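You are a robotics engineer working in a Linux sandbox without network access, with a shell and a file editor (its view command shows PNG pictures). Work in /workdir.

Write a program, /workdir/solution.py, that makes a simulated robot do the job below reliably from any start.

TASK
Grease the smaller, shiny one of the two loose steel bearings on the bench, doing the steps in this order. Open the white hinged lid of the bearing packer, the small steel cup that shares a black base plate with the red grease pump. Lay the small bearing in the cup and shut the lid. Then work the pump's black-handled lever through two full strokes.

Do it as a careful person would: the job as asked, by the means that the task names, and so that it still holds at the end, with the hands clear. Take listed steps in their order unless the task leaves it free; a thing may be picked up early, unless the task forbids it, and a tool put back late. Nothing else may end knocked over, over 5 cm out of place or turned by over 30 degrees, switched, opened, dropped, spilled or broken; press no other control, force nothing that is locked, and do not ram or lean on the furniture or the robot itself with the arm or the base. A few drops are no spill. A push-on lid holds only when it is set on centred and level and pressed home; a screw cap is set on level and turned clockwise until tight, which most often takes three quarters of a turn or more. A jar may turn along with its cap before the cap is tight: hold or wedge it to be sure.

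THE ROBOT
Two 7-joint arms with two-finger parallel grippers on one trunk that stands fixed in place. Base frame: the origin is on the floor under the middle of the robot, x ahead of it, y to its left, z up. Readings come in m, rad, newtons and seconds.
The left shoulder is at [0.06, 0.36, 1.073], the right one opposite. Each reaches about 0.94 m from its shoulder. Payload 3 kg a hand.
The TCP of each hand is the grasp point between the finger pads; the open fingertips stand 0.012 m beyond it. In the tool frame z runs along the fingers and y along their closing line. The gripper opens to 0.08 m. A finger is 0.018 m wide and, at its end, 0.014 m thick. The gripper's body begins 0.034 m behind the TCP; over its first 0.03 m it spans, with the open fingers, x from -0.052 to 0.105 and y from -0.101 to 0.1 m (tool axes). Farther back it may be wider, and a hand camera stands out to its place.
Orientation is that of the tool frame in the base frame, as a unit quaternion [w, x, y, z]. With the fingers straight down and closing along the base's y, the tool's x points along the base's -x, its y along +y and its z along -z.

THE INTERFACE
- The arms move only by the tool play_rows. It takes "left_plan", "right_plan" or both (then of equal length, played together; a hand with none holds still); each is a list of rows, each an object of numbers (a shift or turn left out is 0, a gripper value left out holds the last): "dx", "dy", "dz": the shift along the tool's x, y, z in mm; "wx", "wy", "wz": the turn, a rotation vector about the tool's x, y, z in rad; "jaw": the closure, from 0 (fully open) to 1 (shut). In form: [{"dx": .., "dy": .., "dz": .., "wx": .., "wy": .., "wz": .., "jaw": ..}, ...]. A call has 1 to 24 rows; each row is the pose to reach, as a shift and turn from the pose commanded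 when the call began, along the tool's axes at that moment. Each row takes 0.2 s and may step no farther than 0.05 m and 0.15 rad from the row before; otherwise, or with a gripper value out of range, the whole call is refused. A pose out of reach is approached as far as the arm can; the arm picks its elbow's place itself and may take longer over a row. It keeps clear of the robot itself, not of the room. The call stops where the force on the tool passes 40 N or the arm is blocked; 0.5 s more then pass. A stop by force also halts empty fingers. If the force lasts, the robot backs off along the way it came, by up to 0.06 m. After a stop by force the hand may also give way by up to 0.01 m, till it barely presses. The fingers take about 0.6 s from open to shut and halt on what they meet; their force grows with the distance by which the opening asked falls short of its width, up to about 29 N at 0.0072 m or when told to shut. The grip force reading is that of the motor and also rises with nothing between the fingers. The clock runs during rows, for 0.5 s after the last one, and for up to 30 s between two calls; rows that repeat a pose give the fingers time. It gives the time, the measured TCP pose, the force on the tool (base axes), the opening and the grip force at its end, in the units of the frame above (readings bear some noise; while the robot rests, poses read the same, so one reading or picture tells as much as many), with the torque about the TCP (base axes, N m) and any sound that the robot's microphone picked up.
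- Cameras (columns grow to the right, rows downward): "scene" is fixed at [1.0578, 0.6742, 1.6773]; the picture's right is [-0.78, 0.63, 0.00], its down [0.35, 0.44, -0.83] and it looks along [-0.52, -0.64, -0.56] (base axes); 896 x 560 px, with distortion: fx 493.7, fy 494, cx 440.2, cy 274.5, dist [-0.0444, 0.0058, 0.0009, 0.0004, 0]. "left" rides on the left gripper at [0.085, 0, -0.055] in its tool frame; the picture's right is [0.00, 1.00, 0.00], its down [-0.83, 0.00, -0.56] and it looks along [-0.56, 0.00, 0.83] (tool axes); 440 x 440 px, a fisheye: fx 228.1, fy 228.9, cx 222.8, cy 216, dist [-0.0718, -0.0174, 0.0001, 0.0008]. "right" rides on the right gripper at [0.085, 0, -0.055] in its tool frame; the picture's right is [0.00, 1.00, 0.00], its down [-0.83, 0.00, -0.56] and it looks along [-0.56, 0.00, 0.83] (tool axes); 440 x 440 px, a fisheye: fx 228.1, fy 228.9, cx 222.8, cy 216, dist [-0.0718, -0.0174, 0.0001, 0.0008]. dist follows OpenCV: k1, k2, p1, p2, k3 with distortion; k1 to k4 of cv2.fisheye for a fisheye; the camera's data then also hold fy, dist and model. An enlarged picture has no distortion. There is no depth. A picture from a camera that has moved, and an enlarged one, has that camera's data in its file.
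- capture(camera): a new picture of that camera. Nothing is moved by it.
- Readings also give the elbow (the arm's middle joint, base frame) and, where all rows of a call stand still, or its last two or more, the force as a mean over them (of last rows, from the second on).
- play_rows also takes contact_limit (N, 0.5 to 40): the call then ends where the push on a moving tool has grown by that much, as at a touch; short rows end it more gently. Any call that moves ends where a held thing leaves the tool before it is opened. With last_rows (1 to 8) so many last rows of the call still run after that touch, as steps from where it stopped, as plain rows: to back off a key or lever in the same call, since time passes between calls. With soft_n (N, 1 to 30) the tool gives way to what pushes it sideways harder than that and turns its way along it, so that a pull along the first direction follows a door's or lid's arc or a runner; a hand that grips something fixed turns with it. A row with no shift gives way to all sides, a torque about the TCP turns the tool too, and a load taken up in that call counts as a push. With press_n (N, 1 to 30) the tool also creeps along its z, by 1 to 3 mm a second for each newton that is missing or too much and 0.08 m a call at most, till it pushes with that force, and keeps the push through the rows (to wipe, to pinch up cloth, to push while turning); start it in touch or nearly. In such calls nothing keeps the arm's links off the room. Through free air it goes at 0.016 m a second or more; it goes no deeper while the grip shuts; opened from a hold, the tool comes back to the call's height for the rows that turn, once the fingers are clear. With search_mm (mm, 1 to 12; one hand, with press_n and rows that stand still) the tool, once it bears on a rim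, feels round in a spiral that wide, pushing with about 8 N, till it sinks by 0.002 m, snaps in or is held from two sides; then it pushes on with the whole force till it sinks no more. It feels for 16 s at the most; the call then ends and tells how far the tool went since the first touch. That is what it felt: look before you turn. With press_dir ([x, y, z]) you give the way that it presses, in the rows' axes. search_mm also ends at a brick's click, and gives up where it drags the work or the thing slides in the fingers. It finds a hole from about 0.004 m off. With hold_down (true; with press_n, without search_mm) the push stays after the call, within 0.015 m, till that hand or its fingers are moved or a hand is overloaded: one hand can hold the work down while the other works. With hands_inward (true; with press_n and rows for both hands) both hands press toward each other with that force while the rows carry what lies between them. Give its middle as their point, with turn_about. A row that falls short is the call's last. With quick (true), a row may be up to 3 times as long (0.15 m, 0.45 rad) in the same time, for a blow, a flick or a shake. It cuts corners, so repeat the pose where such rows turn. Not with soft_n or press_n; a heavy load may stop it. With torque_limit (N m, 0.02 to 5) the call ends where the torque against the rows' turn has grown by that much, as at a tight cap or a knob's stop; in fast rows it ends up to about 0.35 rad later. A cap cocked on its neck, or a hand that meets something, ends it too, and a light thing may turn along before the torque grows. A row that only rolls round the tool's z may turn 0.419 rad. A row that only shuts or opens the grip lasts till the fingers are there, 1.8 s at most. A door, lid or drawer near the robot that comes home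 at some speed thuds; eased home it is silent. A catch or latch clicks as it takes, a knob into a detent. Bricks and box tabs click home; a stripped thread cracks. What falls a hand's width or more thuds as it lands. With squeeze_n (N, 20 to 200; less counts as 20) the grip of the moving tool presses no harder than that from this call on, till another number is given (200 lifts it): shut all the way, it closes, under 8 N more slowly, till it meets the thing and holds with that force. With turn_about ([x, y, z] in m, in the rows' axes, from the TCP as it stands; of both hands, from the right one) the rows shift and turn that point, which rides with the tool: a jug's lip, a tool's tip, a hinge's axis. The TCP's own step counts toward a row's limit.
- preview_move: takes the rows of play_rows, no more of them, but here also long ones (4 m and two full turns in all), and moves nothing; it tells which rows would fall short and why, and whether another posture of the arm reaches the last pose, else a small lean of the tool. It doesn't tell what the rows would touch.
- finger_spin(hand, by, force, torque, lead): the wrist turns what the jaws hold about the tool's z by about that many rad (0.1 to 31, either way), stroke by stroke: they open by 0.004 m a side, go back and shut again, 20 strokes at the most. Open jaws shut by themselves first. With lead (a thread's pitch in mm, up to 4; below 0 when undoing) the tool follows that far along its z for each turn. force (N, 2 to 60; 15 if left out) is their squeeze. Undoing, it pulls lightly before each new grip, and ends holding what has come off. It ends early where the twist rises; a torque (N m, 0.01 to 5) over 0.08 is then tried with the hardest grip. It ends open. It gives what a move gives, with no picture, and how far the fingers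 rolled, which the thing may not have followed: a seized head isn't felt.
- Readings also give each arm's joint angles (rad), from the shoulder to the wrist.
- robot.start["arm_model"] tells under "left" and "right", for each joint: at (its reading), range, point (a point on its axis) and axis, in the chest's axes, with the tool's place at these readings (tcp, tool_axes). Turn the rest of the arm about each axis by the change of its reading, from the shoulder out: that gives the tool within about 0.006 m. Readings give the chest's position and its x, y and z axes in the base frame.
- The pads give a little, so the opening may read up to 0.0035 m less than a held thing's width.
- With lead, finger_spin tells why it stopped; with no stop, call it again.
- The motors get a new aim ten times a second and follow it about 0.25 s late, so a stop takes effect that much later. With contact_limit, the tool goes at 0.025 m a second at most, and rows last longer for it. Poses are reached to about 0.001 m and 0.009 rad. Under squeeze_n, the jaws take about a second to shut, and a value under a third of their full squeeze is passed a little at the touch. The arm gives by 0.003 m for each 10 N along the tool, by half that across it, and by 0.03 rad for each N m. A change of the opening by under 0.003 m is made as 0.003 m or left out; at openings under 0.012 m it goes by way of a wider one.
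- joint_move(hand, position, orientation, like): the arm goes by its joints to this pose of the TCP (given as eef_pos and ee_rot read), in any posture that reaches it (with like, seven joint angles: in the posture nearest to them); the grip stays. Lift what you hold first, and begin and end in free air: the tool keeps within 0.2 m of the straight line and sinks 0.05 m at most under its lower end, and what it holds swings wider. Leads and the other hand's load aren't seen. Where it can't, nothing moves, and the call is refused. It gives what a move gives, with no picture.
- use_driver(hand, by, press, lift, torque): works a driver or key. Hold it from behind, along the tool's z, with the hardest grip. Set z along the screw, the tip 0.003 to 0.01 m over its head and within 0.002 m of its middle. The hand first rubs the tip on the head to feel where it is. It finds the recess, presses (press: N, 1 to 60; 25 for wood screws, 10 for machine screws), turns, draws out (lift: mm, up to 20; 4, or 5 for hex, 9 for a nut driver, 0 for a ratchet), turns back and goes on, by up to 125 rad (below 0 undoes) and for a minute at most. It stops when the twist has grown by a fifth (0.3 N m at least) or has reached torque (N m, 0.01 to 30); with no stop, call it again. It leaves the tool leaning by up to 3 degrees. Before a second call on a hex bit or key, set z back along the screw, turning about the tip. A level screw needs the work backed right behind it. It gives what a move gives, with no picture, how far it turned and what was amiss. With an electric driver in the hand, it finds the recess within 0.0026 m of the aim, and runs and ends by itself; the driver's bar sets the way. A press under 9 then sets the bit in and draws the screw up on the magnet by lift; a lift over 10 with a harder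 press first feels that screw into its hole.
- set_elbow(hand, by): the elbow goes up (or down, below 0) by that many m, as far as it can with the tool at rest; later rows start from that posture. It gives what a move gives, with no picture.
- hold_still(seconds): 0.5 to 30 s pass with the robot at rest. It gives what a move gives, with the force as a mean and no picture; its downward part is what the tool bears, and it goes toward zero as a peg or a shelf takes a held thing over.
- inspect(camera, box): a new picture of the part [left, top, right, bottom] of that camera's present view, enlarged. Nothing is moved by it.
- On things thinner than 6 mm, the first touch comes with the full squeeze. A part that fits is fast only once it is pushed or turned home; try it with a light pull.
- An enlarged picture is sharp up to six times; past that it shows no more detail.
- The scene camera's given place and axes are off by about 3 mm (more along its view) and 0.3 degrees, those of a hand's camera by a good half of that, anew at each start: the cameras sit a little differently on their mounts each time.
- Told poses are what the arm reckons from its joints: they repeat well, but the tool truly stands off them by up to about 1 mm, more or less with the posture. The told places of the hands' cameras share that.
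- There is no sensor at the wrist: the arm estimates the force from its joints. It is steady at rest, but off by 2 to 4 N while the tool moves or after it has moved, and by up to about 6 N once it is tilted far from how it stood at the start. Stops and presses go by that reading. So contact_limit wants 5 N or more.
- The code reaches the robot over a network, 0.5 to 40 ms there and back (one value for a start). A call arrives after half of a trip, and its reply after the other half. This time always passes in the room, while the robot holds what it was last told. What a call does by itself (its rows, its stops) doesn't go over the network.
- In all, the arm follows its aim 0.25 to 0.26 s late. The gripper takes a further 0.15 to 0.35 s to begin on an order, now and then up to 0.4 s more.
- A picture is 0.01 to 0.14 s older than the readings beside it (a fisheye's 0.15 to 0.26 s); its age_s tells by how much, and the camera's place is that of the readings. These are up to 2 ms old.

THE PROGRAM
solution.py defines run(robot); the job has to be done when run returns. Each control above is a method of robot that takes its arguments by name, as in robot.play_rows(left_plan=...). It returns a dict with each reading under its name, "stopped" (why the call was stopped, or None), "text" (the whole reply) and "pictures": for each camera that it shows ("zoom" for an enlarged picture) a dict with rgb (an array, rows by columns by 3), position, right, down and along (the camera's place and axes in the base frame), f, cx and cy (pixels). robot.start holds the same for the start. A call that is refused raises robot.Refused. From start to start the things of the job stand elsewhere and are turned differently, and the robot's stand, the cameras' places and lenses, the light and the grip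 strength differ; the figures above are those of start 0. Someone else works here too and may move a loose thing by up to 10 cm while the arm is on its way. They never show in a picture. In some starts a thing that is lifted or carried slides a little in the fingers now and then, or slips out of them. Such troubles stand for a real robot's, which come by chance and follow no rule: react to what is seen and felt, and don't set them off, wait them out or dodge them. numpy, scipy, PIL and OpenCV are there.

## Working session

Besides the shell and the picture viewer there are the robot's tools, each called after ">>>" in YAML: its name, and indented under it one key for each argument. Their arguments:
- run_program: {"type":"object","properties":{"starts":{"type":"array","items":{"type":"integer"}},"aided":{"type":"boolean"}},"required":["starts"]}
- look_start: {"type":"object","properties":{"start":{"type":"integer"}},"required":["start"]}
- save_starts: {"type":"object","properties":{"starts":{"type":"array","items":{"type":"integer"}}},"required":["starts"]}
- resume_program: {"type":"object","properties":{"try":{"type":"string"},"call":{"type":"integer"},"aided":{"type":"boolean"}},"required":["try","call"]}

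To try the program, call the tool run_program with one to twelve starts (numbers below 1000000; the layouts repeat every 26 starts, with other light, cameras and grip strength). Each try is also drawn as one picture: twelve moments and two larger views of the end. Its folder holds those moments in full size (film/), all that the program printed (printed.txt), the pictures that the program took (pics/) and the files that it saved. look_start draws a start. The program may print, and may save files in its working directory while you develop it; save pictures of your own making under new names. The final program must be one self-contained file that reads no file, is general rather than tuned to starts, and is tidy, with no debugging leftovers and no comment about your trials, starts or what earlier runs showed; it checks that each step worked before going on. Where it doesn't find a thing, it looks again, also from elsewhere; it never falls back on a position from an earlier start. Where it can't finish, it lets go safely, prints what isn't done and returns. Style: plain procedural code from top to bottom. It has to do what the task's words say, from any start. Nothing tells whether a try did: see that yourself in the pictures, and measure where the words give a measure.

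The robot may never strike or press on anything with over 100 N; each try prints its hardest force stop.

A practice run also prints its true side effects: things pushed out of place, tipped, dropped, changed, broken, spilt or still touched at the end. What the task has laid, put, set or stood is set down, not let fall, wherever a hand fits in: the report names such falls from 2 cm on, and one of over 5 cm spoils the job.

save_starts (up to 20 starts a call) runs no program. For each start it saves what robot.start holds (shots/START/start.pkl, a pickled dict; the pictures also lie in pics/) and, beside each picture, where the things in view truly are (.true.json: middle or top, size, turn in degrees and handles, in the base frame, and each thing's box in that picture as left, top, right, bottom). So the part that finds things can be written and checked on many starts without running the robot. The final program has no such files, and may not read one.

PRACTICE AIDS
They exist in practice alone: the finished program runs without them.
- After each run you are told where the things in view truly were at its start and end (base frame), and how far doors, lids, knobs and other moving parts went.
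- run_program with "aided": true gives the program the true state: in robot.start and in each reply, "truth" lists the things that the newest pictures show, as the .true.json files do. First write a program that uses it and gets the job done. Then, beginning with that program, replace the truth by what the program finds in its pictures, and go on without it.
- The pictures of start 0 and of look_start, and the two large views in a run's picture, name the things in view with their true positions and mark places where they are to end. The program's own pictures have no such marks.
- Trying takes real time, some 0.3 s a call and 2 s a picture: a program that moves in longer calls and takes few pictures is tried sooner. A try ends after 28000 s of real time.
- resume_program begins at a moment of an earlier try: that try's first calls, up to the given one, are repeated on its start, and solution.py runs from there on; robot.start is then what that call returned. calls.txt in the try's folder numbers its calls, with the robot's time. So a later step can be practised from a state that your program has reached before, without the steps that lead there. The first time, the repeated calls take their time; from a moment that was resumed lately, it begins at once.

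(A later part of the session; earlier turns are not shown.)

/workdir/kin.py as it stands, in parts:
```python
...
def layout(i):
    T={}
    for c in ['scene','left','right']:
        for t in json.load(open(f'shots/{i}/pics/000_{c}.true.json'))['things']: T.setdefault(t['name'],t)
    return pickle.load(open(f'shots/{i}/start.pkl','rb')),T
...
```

View /workdir/view/a.png

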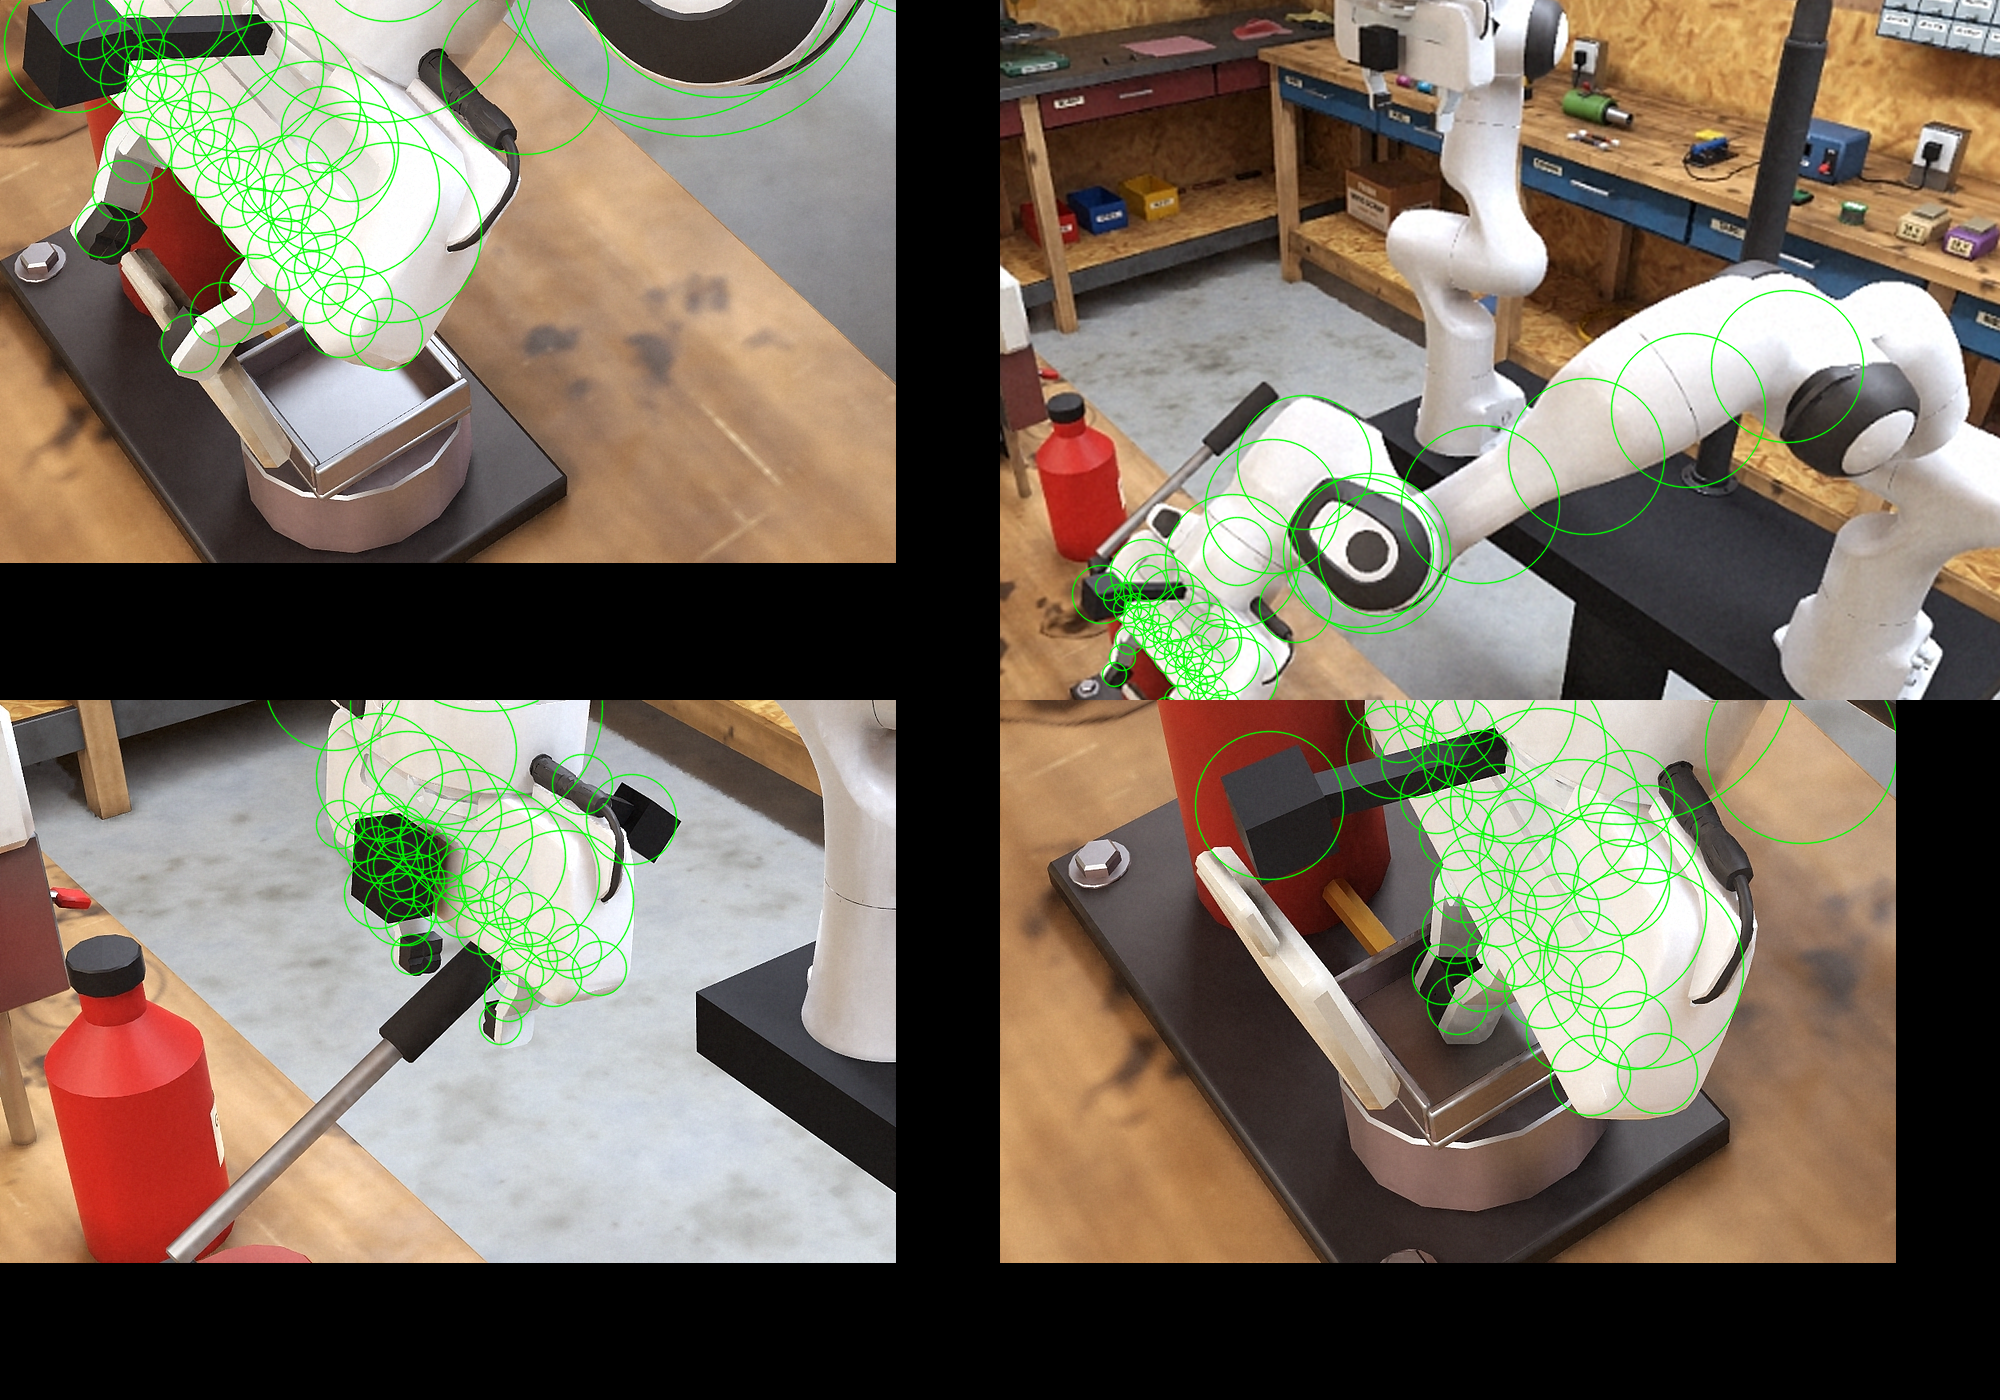

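View /workdir/view/b.png

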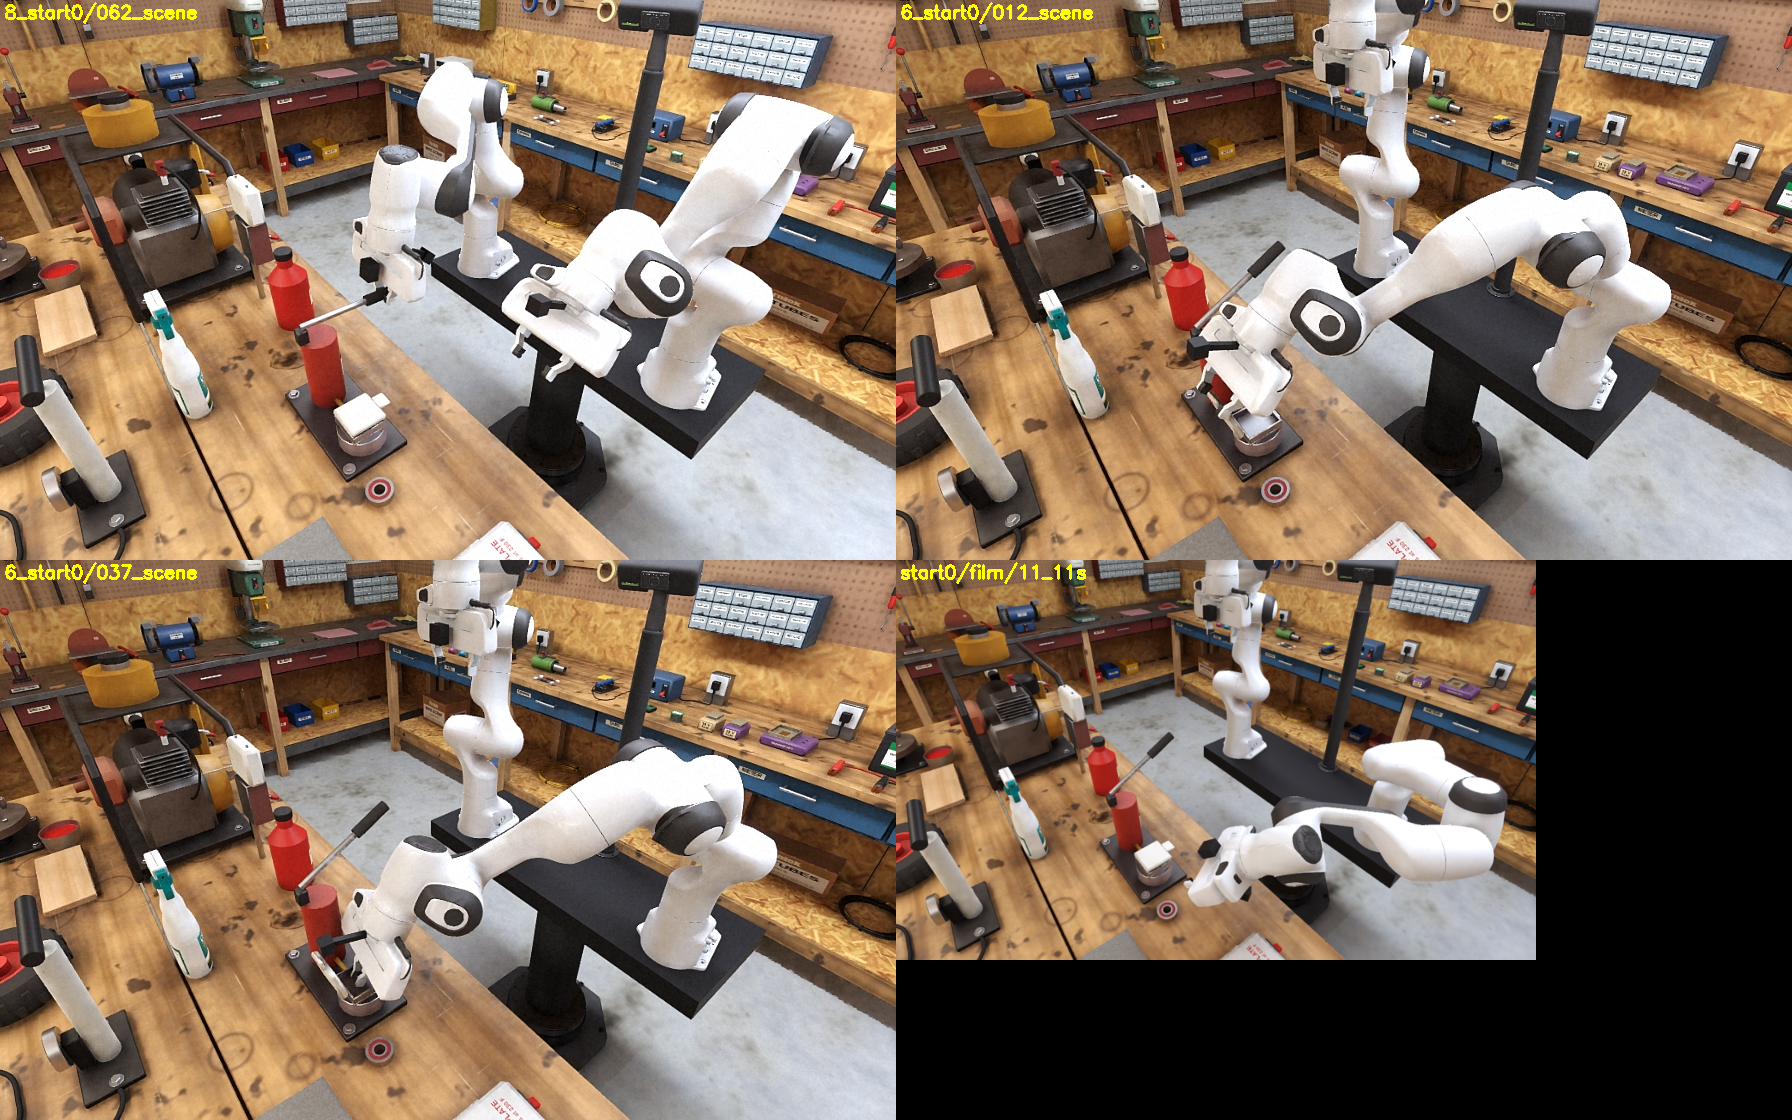

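```bash
cd /workdir; mkdir -p src; cat > src/a_head.py <<'E'
"""Grease the small bearing: open the packer, lay the bearing in, shut the lid, pump twice.

The packer's frame has its origin on the bench under the middle of the cup. Its x axis runs from
the lid's tab to the hinge, its y axis away from the pump, its z axis up. Lengths are in metres.
"""
from itertools import product
from types import SimpleNamespace

import cv2
import numpy as np
from scipy import ndimage, optimize
from scipy.spatial.transform import Rotation

X, Y, Z = np.eye(3)
HANDS = ("left", "right")

# The packer, in its own frame. A box is its middle and its half sizes.
PLATE = np.array([[0.005, -0.065, 0.005], [0.065, 0.125, 0.005]])
CUP = np.array([[0.0, 0.0, 0.055], [0.033, 0.033, 0.009]])
CUP_FLOOR, CUP_RIM = 0.050, 0.064
PEDESTAL_RADIUS, PEDESTAL_TOP = 0.046, 0.046
PUMP, PUMP_RADIUS, PUMP_TOP = np.array([0.0, -0.13, 0.0]), 0.033, 0.172

# The shut lid, from its hinge.
HINGE = np.array([0.042, 0.0, 0.072])
LID = np.array([[-0.042, 0.0, 0.002], [0.035, 0.035, 0.006]])
TAB = np.array([[-0.089, 0.0, 0.005], [0.013, 0.015, 0.003]])
TAB_PINCH = np.array([-0.095, 0.0, 0.005])
LID_OPEN = np.radians(105)

# The lever rests raised by LEVER_REST and is pushed down through LEVER_STROKE.
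PIVOT = np.array([0.03, -0.13, 0.205])
LEVER_REST, LEVER_STROKE = np.radians(28), np.radians(30)
HANDLE_FROM, HANDLE_TO, HANDLE_RADIUS, HANDLE_GRIP = 0.14, 0.21, 0.011, 0.192

# The small bearing and its red seal.
BEARING_RADIUS, BEARING_HEIGHT = 0.024, 0.014
SEAL_INNER, SEAL_OUTER = 0.0122, 0.0183

# The hand, in the tool frame. Balls (x, y, z, radius) stand in for its shape.
FULL_OPENING, FINGER_TIP, FINGER_HALF_WIDTH = 0.08, 0.012, 0.009
CAMERA_PLACE, CAMERA_VIEW = np.array([0.085, 0.0, -0.055]), np.array([-0.56, 0.0, 0.83])
FINGER_BALLS = np.array([(0, side * y, z, r) for side in (-1, 1) for y, z, r in
                         ((0.007, 0.003, 0.010), (0.011, -0.012, 0.011), (0.016, -0.026, 0.012))])
HAND_BALLS = np.array(
    [(x, y, -0.046, 0.012) for x in (-0.012, 0.012) for y in np.linspace(-0.09, 0.09, 11)]
    + [(0, y, -0.074, 0.03) for y in np.linspace(-0.076, 0.076, 7)]
    + [(-0.038, y, z, 0.016) for y in (-0.009, 0.009) for z in (-0.048, -0.07)]
    + [(0.094, 0, -0.068, 0.022), (0.062, 0, -0.09, 0.014)]
    + [(0, 0, z, 0.055) for z in (-0.135, -0.19, -0.235)]
    + [(0.045, 0.045, -0.135, 0.03), (-0.045, -0.045, -0.135, 0.03)])
WRIST_REACH = 0.719

# The cells, in the packer's frame, in which other things on the bench are mapped.
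CELL, MAP_CORNER, MAP_SHAPE = 0.01, np.array([-0.35, -0.6, 0.005]), (75, 140, 30)


class Unfinished(Exception):
    """The job cannot be carried on."""


# ---------------------------------------------------------------- geometry

def turn(axis, angle):
    """Rotation matrices about one axis, for an angle or an array of angles."""
    k = np.cross(np.eye(3), axis / np.linalg.norm(axis))
    angle = np.asarray(angle, float)[..., None, None]
    return np.eye(3) + np.sin(angle) * k + (1 - np.cos(angle)) * (k @ k)


def unit(vectors):
    return vectors / np.linalg.norm(vectors, axis=-1, keepdims=True)


def tool_axes(yaw, lean):
    """Fingers down, closing level, camera toward yaw; lean swings the fingertips that way too."""
    return turn(Z, yaw) @ turn(-Y, lean) @ np.diag([1.0, -1.0, -1.0])


def to_base(packer, points):
    """From the frame of a packer (x, y, z, heading) to the base frame."""
    return packer[:3] + points @ turn(Z, packer[3]).T


def to_packer(packer, points):
    return (points - packer[:3]) @ turn(Z, packer[3])


def on_lid(points, angle):
    """Where points of the shut lid are when it is open by that angle."""
    return HINGE + (turn(Y, angle) @ points[..., None])[..., 0]


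def on_lever(radius, pushed):
    """The point that far out along the lever when it is pushed down by that angle."""
    return PIVOT - (turn(Y, LEVER_REST - pushed) @ X) * np.asarray(radius)[..., None]


def box_distance(points, box):
    beyond = np.abs(points - box[0]) - box[1]
    return np.linalg.norm(np.maximum(beyond, 0), axis=-1) + np.minimum(beyond.max(-1), 0)


def post_distance(points, foot, radius, top):
    out = np.linalg.norm((points - foot)[..., :2], axis=-1) - radius
    up = points[..., 2] - top
    return np.hypot(np.maximum(out, 0), np.maximum(up, 0)) + np.minimum(np.maximum(out, up), 0)


def rod_distance(points, start, end, radius):
    share = np.clip((points - start) @ (end - start) / np.sum((end - start) ** 2), 0, 1)
    return np.linalg.norm(points - start - share[..., None] * (end - start), axis=-1) - radius


def packer_distance(points, lid):
    """Distance from points in the packer's frame to the packer and its pump."""
    from_hinge = (points - HINGE) @ turn(Y, lid)
    return np.min([box_distance(points, PLATE), box_distance(points, CUP),
                   box_distance(from_hinge, LID), box_distance(from_hinge, TAB),
                   post_distance(points, 0, PEDESTAL_RADIUS, PEDESTAL_TOP),
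                   post_distance(points, PUMP, PUMP_RADIUS, PUMP_TOP),
                   post_distance(points, PIVOT, 0.015, PIVOT[2]),
                   rod_distance(points, PIVOT, on_lever(HANDLE_TO, 0), HANDLE_RADIUS)], axis=0)


E
cat > src/c_arm.py <<'E'
# ---------------------------------------------------------------- planning the arms

def read_arm(start, hand):
    """The arm's model in the base frame."""
    model, chest = start["arm_model"][hand], np.array(start["chest axes"])
    return SimpleNamespace(
        home=np.array(model["at"]), limits=np.array(model["range"]).T,
        points=model["point"] @ chest + start["chest position"], axes=model["axis"] @ chest,
        tcp=model["tcp"] @ chest + start["chest position"], tool=(model["tool_axes"] @ chest).T)


def forward(arm, joints):
    """For each row of joint angles: the tool's place and axes, the joints' places and axes."""
    rotation, shift = np.tile(np.eye(3), (len(joints), 1, 1)), np.zeros(3)
    points, axes = [], []
    for j in range(7):
        points.append(rotation @ arm.points[j] + shift)
        axes.append(rotation @ arm.axes[j])
        rotation = rotation @ turn(arm.axes[j], joints[:, j] - arm.home[j])
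        shift = points[j] - rotation @ arm.points[j]
    return rotation @ arm.tcp + shift, rotation @ arm.tool, np.stack(points, 1), np.stack(axes, 1)


def inverse(arm, places, tools, near=None):
    """Joint angles for each tool pose, on from the postures near if given, and the miss."""
    joints = np.tile(arm.home, (len(places), 1)) if near is None else near.copy()
    low, high = arm.limits
    for left in range(40 if near is None else 8, -1, -1):
        place, tool, points, axes = forward(arm, joints)
        twist = Rotation.from_matrix(tools @ tool.swapaxes(1, 2)).as_rotvec()
        miss = np.hstack([places - place, 0.3 * twist])[..., None]
        if left == 0:
            return joints, np.linalg.norm(miss, axis=(1, 2))
        slopes = np.dstack([np.cross(axes, place[:, None] - points), 0.3 * axes])
        jacobian = slopes.swapaxes(1, 2)
        ease = 0.1 * (np.exp((low - joints) / 0.2) - np.exp((joints - high) / 0.2))
        ease[:, 2] -= 0.1 * joints[:, 2] * (near is None)
        ease = ease[..., None] * (3 < left < 28)
        damped = jacobian @ slopes + 2e-4 * np.eye(6)
        step = (ease + slopes @ np.linalg.solve(damped, miss - jacobian @ ease))[..., 0]
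        joints += step * 0.3 / np.maximum(0.3, np.abs(step).max(1, keepdims=True))
        roll = (joints[:, 6] - (low[6] + high[6]) / 2 + np.pi) % (2 * np.pi) - np.pi
        joints = np.clip(joints, low, high)
        if left >= 28:
            joints[:, 6] = (low[6] + high[6]) / 2 + roll


def arm_balls(arm, joints, opening):
    """Middles and radii of the balls that stand in for the fingers, the hand and the forearm."""
    place, tool, points, axes = forward(arm, joints)
    fingers = FINGER_BALLS.copy()
    fingers[:, 1] += np.sign(fingers[:, 1]) * opening / 2
    hand = np.vstack([fingers, HAND_BALLS])
    wrist, to_elbow, side = points[:, 4], points[:, 3] - points[:, 4], axes[:, 5]
    forearm = [wrist + share * to_elbow for share in (0, 0.25, 0.5, 0.75, 1)]
    forearm += [wrist + 0.075 * side, wrist + 0.06 * side + 0.2 * to_elbow]
    middles = np.hstack([place[:, None] + hand[:, :3] @ tool.swapaxes(1, 2), np.stack(forearm, 1)])
    return middles, np.concatenate([hand[:, 3], np.full(len(forearm), 0.06)])


def other_hand(hand):
    return HANDS[hand == "left"]


def clearance(job, hand, joints, opening, lid, fingers=True):
    """For each posture, the gap between the arm and the room, with the other arm at home."""
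    middles, radii = arm_balls(job.arms[hand], joints, opening)
    points = to_packer(job.packer, middles)
    cells = np.moveaxis(points - MAP_CORNER, -1, 0) / CELL
    clutter = ndimage.map_coordinates(job.clutter, cells, order=1, cval=1.0)
    bench = points[..., 2].copy()
    bench[:, :len(FINGER_BALLS)] += 0.03
    gaps = np.min([packer_distance(points, lid), clutter, bench], axis=0) - radii
    other = job.arms[other_hand(hand)]
    resting, resting_radii = arm_balls(other, other.home[None], FULL_OPENING)
    apart = np.linalg.norm(middles[:, ::2, None] - resting[0, ::2], axis=-1)
    apart = (apart - radii[::2, None] - resting_radii[::2]).min((1, 2))
    return np.minimum(gaps[:, 0 if fingers else len(FINGER_BALLS):].min(1), apart)


def rate_paths(job, hand, stops, opening, fingers=True, near=None):
    """Follow many candidate paths at once; each stop is (places, tools, the lid's angle).

    Gives the postures at the first and the last stop, and each path's margin: the least of its
    clearance, its spare reach and its spare joint travel, as a length.
    """
    arm, margins, postures = job.arms[hand], [], []
    for places, tools, lid in stops:
        places = np.broadcast_to(places, (len(tools), 3))
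        near, miss = inverse(arm, places, tools, near)
        spare = np.minimum(near - arm.limits[0], arm.limits[1] - near).min(1)
        wrist = np.linalg.norm(forward(arm, near)[2][:, 4] - arm.points[0], axis=1)
        margin = np.min([clearance(job, hand, near, opening, lid, fingers), 0.1 * spare,
                         2 * (WRIST_REACH - wrist)], axis=0)
        margins.append(np.where(miss < 0.001, margin, -0.1 - miss))
        postures.append(near)
    return postures[0], postures[-1], np.min(margins, axis=0)


def choose_path(job, stops, opening, cost=0.0, fingers=True):
    """The hand, the index, the first posture and the margin of the best candidate path."""
    options = []
    for hand in HANDS:
        first, _, margin = rate_paths(job, hand, stops, opening, fingers)
        travel = np.abs(first - joints_now(job, hand)).max(1)
        score = np.minimum(margin, 0.025) - 0.001 * travel - cost
        best = np.argmax(score)
        options.append((score[best], hand, best, first[best], margin[best]))
    return max(options, key=lambda option: option[0])[1:]


# ---------------------------------------------------------------- moving

def joints_now(job, hand):
    return np.array(job.now[hand + "_joint angles"])


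def pose_now(job, hand):
    rotation = Rotation.from_quat(np.roll(job.now[hand + "_ee_rot"], -1))
    return np.array(job.now[hand + "_eef_pos"]), rotation.as_matrix()


def force_now(job, hand):
    return np.array(job.now[hand + "_ft_force"])


def opening_now(job, hand):
    return job.now[hand + "_grip_width"]


def play(job, hand, poses, opening=None, **options):
    """Take the tool through the poses. False if a call was stopped on the way."""
    for first in range(0, len(poses), 24):
        aim_place, aim_tool = job.aim[hand]
        rows = []
        for place, tool in poses[first:first + 24]:
            shift = 1000 * (place - aim_place) @ aim_tool
            twist = Rotation.from_matrix(aim_tool.T @ tool).as_rotvec()
            rows.append(dict(zip(("dx", "dy", "dz", "wx", "wy", "wz"), map(float, [*shift, *twist]))))
            if opening is not None:
                rows[-1]["jaw"] = 1 - opening / FULL_OPENING
        job.now = job.robot.play_rows(**{hand + "_plan": rows}, **options)
        job.aim[hand] = pose_now(job, hand) if job.now["stopped"] else (place, tool)
        if job.now["stopped"]:
            return False
    return True


def line(start, end, step):
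    """Poses along the straight way between two poses, at most step apart."""
    twist = Rotation.from_matrix(start[1].T @ end[1]).as_rotvec()
    length = max(np.linalg.norm(end[0] - start[0]), 0.3 * np.linalg.norm(twist))
    return [(start[0] + share * (end[0] - start[0]),
             start[1] @ Rotation.from_rotvec(share * twist).as_matrix())
            for share in np.linspace(0, 1, int(length / step) + 2)[1:]]


def move(job, hand, place, tool=None, step=0.02, **options):
    """Go straight to a pose. False if stopped on the way."""
    aim = job.aim[hand]
    return play(job, hand, line(aim, (place, aim[1] if tool is None else tool), step), **options)


def move_exactly(job, hand, place, tool, **options):
    """Go straight to a pose in free air, and make up for what the tool fell short."""
    if not move(job, hand, place, tool, **options):
        return False
    if np.linalg.norm(pose_now(job, hand)[0] - place) > 0.002:
        job.aim[hand] = pose_now(job, hand)
        move(job, hand, place, tool, **options)
    return np.linalg.norm(pose_now(job, hand)[0] - place) < 0.004


def set_opening(job, hand, opening, **options):
    play(job, hand, [job.aim[hand]], opening, **options)


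def back_off(job, hand, distance):
    place, tool = job.aim[hand]
    move(job, hand, place - distance * tool[:, 2])


def travel(job, hand, goal):
    """Take the empty hand to a posture, swung up from the shoulder as far as the way needs."""
    go_home(job, other_hand(hand))
    arm, start = job.arms[hand], joints_now(job, hand)
    routes, gaps = [], []
    for out, down in sorted(product((0, 0.15, 0.3, 0.5), repeat=2), key=sum):
        route = [start, start - out * np.eye(7)[1], goal - down * np.eye(7)[1], goal]
        way = np.vstack([np.linspace(a, b, n) for a, b, n in zip(route, route[1:], (5, 25, 5))])
        gap = clearance(job, hand, way, opening_now(job, hand), job.lid)
        routes.append([joints for a, joints in zip(route, route[1:]) if np.any(a != joints)])
        gaps.append(min(gap.min(), 0.8 * gap[0], 0.8 * gap[-1], 0.03))
    for joints in routes[np.argmax(gaps)]:
        place, tool = (value[0] for value in forward(arm, joints[None])[:2])
        orientation = np.roll(Rotation.from_matrix(tool).as_quat(), 1)
        job.now = job.robot.joint_move(hand=hand, position=place.tolist(),
                                       orientation=orientation.tolist(), like=joints.tolist())
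        job.aim[hand] = pose_now(job, hand) if job.now["stopped"] else (place, tool)
        if job.now["stopped"]:
            raise Unfinished(f"the {hand} arm met something on its way")


def go_home(job, hand):
    if np.abs(joints_now(job, hand) - job.arms[hand].home).max() > 0.3:
        travel(job, hand, job.arms[hand].home)


E
cat > t_plan.py <<'E'
import time,sys
exec(open('src/a_head.py').read()); exec(open('src/c_arm.py').read())
from kin import layout
def mkjob(i):
    s,T=layout(i)
    job=SimpleNamespace(now=s,arms={h:read_arm(s,h) for h in HANDS},lid=0.0,clutter=np.ones(MAP_SHAPE))
    job.packer=np.array([*T['packer cup']['top'][:2],0.9,np.radians(T['packer cup']['yaw']+90)])
    # hot plate for offline tests
    G=MAP_CORNER+CELL*np.moveaxis(np.indices(MAP_SHAPE),0,-1)
    job.clutter=box_distance(G,np.array([[0.01,0.41,0.04],[0.085,0.11,0.04]]))
    return job,T
if __name__=='__main__':
  np.set_printoptions(precision=3,suppress=True,linewidth=220)
  LE=np.radians(np.arange(-30,46,7.5)); YA=np.radians(np.arange(-180,180,15))
  for i in range(26):
    job,T=mkjob(i); t=time.time()
    b=np.array(T['wheel bearing']['centre'])
    lean,yaw=np.meshgrid(LE,YA,indexing='ij'); tools=tool_axes(yaw.ravel()+job.packer[3],lean.ravel())
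    low=FINGER_TIP*np.cos(lean.ravel())+FINGER_HALF_WIDTH*np.abs(np.sin(lean.ravel()))
    off=-0.006*tools[:,:,2]*[1,1,0]+Z*(low+0.003)[:,None]
    pick=b*[1,1,0]+[0,0,0.9]+off; place=to_base(job.packer,Z*CUP_RIM)+off
    out=[]
    for h in HANDS:
        f,l,m=rate_paths(job,h,[(pick+0.09*Z,tools,LID_OPEN),(pick+0.04*Z,tools,LID_OPEN),(pick,tools,LID_OPEN)],0.075)
        f2,l2,m2=rate_paths(job,h,[(place+0.035*Z,tools,LID_OPEN),(place,tools,LID_OPEN)],0.055,False)
        m=m.reshape(lean.shape); m2=m2.reshape(lean.shape)
        both=np.minimum(m.max(1),m2.max(1)); k=both.argmax()
        out.append(f"{h}: {both[k]*1000:.0f} lean {np.degrees(LE[k]):.0f} pick {np.degrees(YA[m[k].argmax()]):.0f} ({m[k].max()*1000:.0f}) place {np.degrees(YA[m2[k].argmax()]):.0f} ({m2[k].max()*1000:.0f})")
    print(i,job.packer,to_packer(job.packer,b)[:2],out,f'{time.time()-t:.1f}')
E
python3 t_plan.py
```

```text
0 [0.8  0.12 0.9  0.  ] [0.036 0.112] ['left: 22 lean -22 pick 105 (22) place 150 (22)', 'right: -147 lean 45 pick 45 (-147) place -15 (11)'] 1.0
1 [0.75 0.02 0.9  0.  ] [0.018 0.097] ['left: 22 lean -22 pick 90 (22) place 150 (22)', 'right: -4 lean 45 pick -30 (-4) place -15 (21)'] 1.0
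2 [0.8  0.07 0.9  0.  ] [-0.007  0.21 ] ['left: 22 lean -22 pick -105 (22) place 150 (22)', 'right: -145 lean 45 pick 30 (-145) place -15 (21)'] 1.0
3 [0.75 0.02 0.9  0.  ] [0.029 0.162] ['left: 22 lean -22 pick 150 (22) place 150 (22)', 'right: 10 lean 38 pick 30 (10) place -45 (22)'] 1.0
4 [0.75 0.07 0.9  0.  ] [0.101 0.255] ['left: 17 lean 38 pick 75 (17) place -30 (22)', 'right: -220 lean 45 pick 45 (-220) place -15 (21)'] 1.0
5 [0.85 0.12 0.9  0.  ] [-0.172 -0.027] ['left: 22 lean -22 pick -150 (22) place 150 (22)', 'right: -9 lean 45 pick 15 (9) place 15 (-9)'] 1.0
6 [0.8  0.12 0.9  0.  ] [0.014 0.208] ['left: 22 lean -22 pick -105 (22) place 150 (22)', 'right: -193 lean 45 pick 45 (-193) place -15 (10)'] 0.9
7 [0.75 0.07 0.9  0.  ] [-0.127  0.032] ['left: 22 lean -22 pick -180 (22) place 150 (22)', 'right: 17 lean 38 pick 30 (17) place -30 (22)'] 1.0
8 [0.75 0.02 0.9  0.  ] [-0.028  0.183] ['left: 22 lean -22 pick -30 (22) place 150 (22)', 'right: 17 lean 38 pick 45 (17) place -45 (22)'] 1.0
9 [0.75 0.07 0.9  0.  ] [0.067 0.172] ['left: 22 lean -22 pick -135 (22) place 150 (22)', 'right: -139 lean 45 pick 45 (-139) place -15 (21)'] 0.9
10 [0.85 0.07 0.9  0.  ] [0.042 0.128] ['left: 22 lean -22 pick 135 (22) place 150 (22)', 'right: -176 lean 45 pick 45 (-176) place 0 (4)'] 0.9
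11 [0.8  0.07 0.9  0.  ] [0.043 0.136] ['left: 22 lean -22 pick 135 (22) place 150 (22)', 'right: -137 lean 45 pick 30 (-137) place -15 (21)'] 1.0
12 [0.85 0.02 0.9  0.  ] [-0.157  0.191] ['left: 22 lean -22 pick -120 (22) place 150 (22)', 'right: 17 lean 38 pick 45 (17) place -15 (20)'] 1.0
13 [0.8  0.12 0.9  0.  ] [-0.016  0.188] ['left: 22 lean -22 pick -120 (22) place 150 (22)', 'right: -159 lean 45 pick 60 (-159) place -15 (11)'] 0.9
14 [0.75 0.12 0.9  0.  ] [-0.138  0.118] ['left: 22 lean -22 pick -180 (22) place 150 (22)', 'right: 17 lean 38 pick 60 (17) place -15 (19)'] 0.9
15 [0.8  0.07 0.9  0.  ] [0.015 0.209] ['left: 22 lean -22 pick -105 (22) place 150 (22)', 'right: -161 lean 45 pick 45 (-161) place -15 (21)'] 0.8
16 [0.8  0.07 0.9  0.  ] [0.061 0.118] ['left: 22 lean -22 pick 120 (22) place 150 (22)', 'right: -143 lean 45 pick 45 (-143) place -15 (21)'] 0.9
17 [0.8  0.07 0.9  0.  ] [-0.096  0.202] ['left: 22 lean -22 pick -120 (22) place 150 (22)', 'right: 17 lean 38 pick 45 (17) place -15 (21)'] 0.8
18 [0.8  0.07 0.9  0.  ] [-0.144  0.312] ['left: 22 lean -22 pick 165 (22) place 150 (22)', 'right: -124 lean 45 pick 45 (-124) place -15 (21)'] 0.8
19 [0.8  0.07 0.9  0.  ] [-0.045  0.196] ['left: 22 lean -22 pick -105 (22) place 150 (22)', 'right: -108 lean 45 pick 45 (-108) place -15 (21)'] 1.0
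20 [0.85 0.07 0.9  0.  ] [-0.152  0.326] ['left: 22 lean -22 pick -135 (22) place 150 (22)', 'right: -162 lean 45 pick 60 (-162) place 0 (4)'] 0.9
21 [0.85 0.02 0.9  0.  ] [-0.109 -0.059] ['left: 17 lean 38 pick -15 (17) place -30 (22)', 'right: 17 lean 38 pick 0 (17) place -15 (20)'] 0.8
22 [0.8  0.02 0.9  0.  ] [-0.093  0.266] ['left: 17 lean 38 pick 15 (17) place -30 (22)', 'right: 9 lean 45 pick 30 (9) place -15 (21)'] 0.8
23 [ 0.686 -0.516  0.9   -0.785] [-0.038  0.158] ['left: -242 lean 45 pick -15 (-198) place 0 (-242)', 'right: 17 lean 38 pick 15 (17) place -45 (22)'] 0.9
24 [0.8  0.07 0.9  0.  ] [-0.134  0.026] ['left: 22 lean -22 pick -135 (22) place 150 (22)', 'right: 17 lean 38 pick 15 (17) place -15 (21)'] 0.9
25 [0.8  0.12 0.9  0.  ] [-0.076  0.209] ['left: 22 lean -22 pick -105 (22) place 150 (22)', 'right: -130 lean 45 pick 45 (-130) place -15 (11)'] 0.9
```

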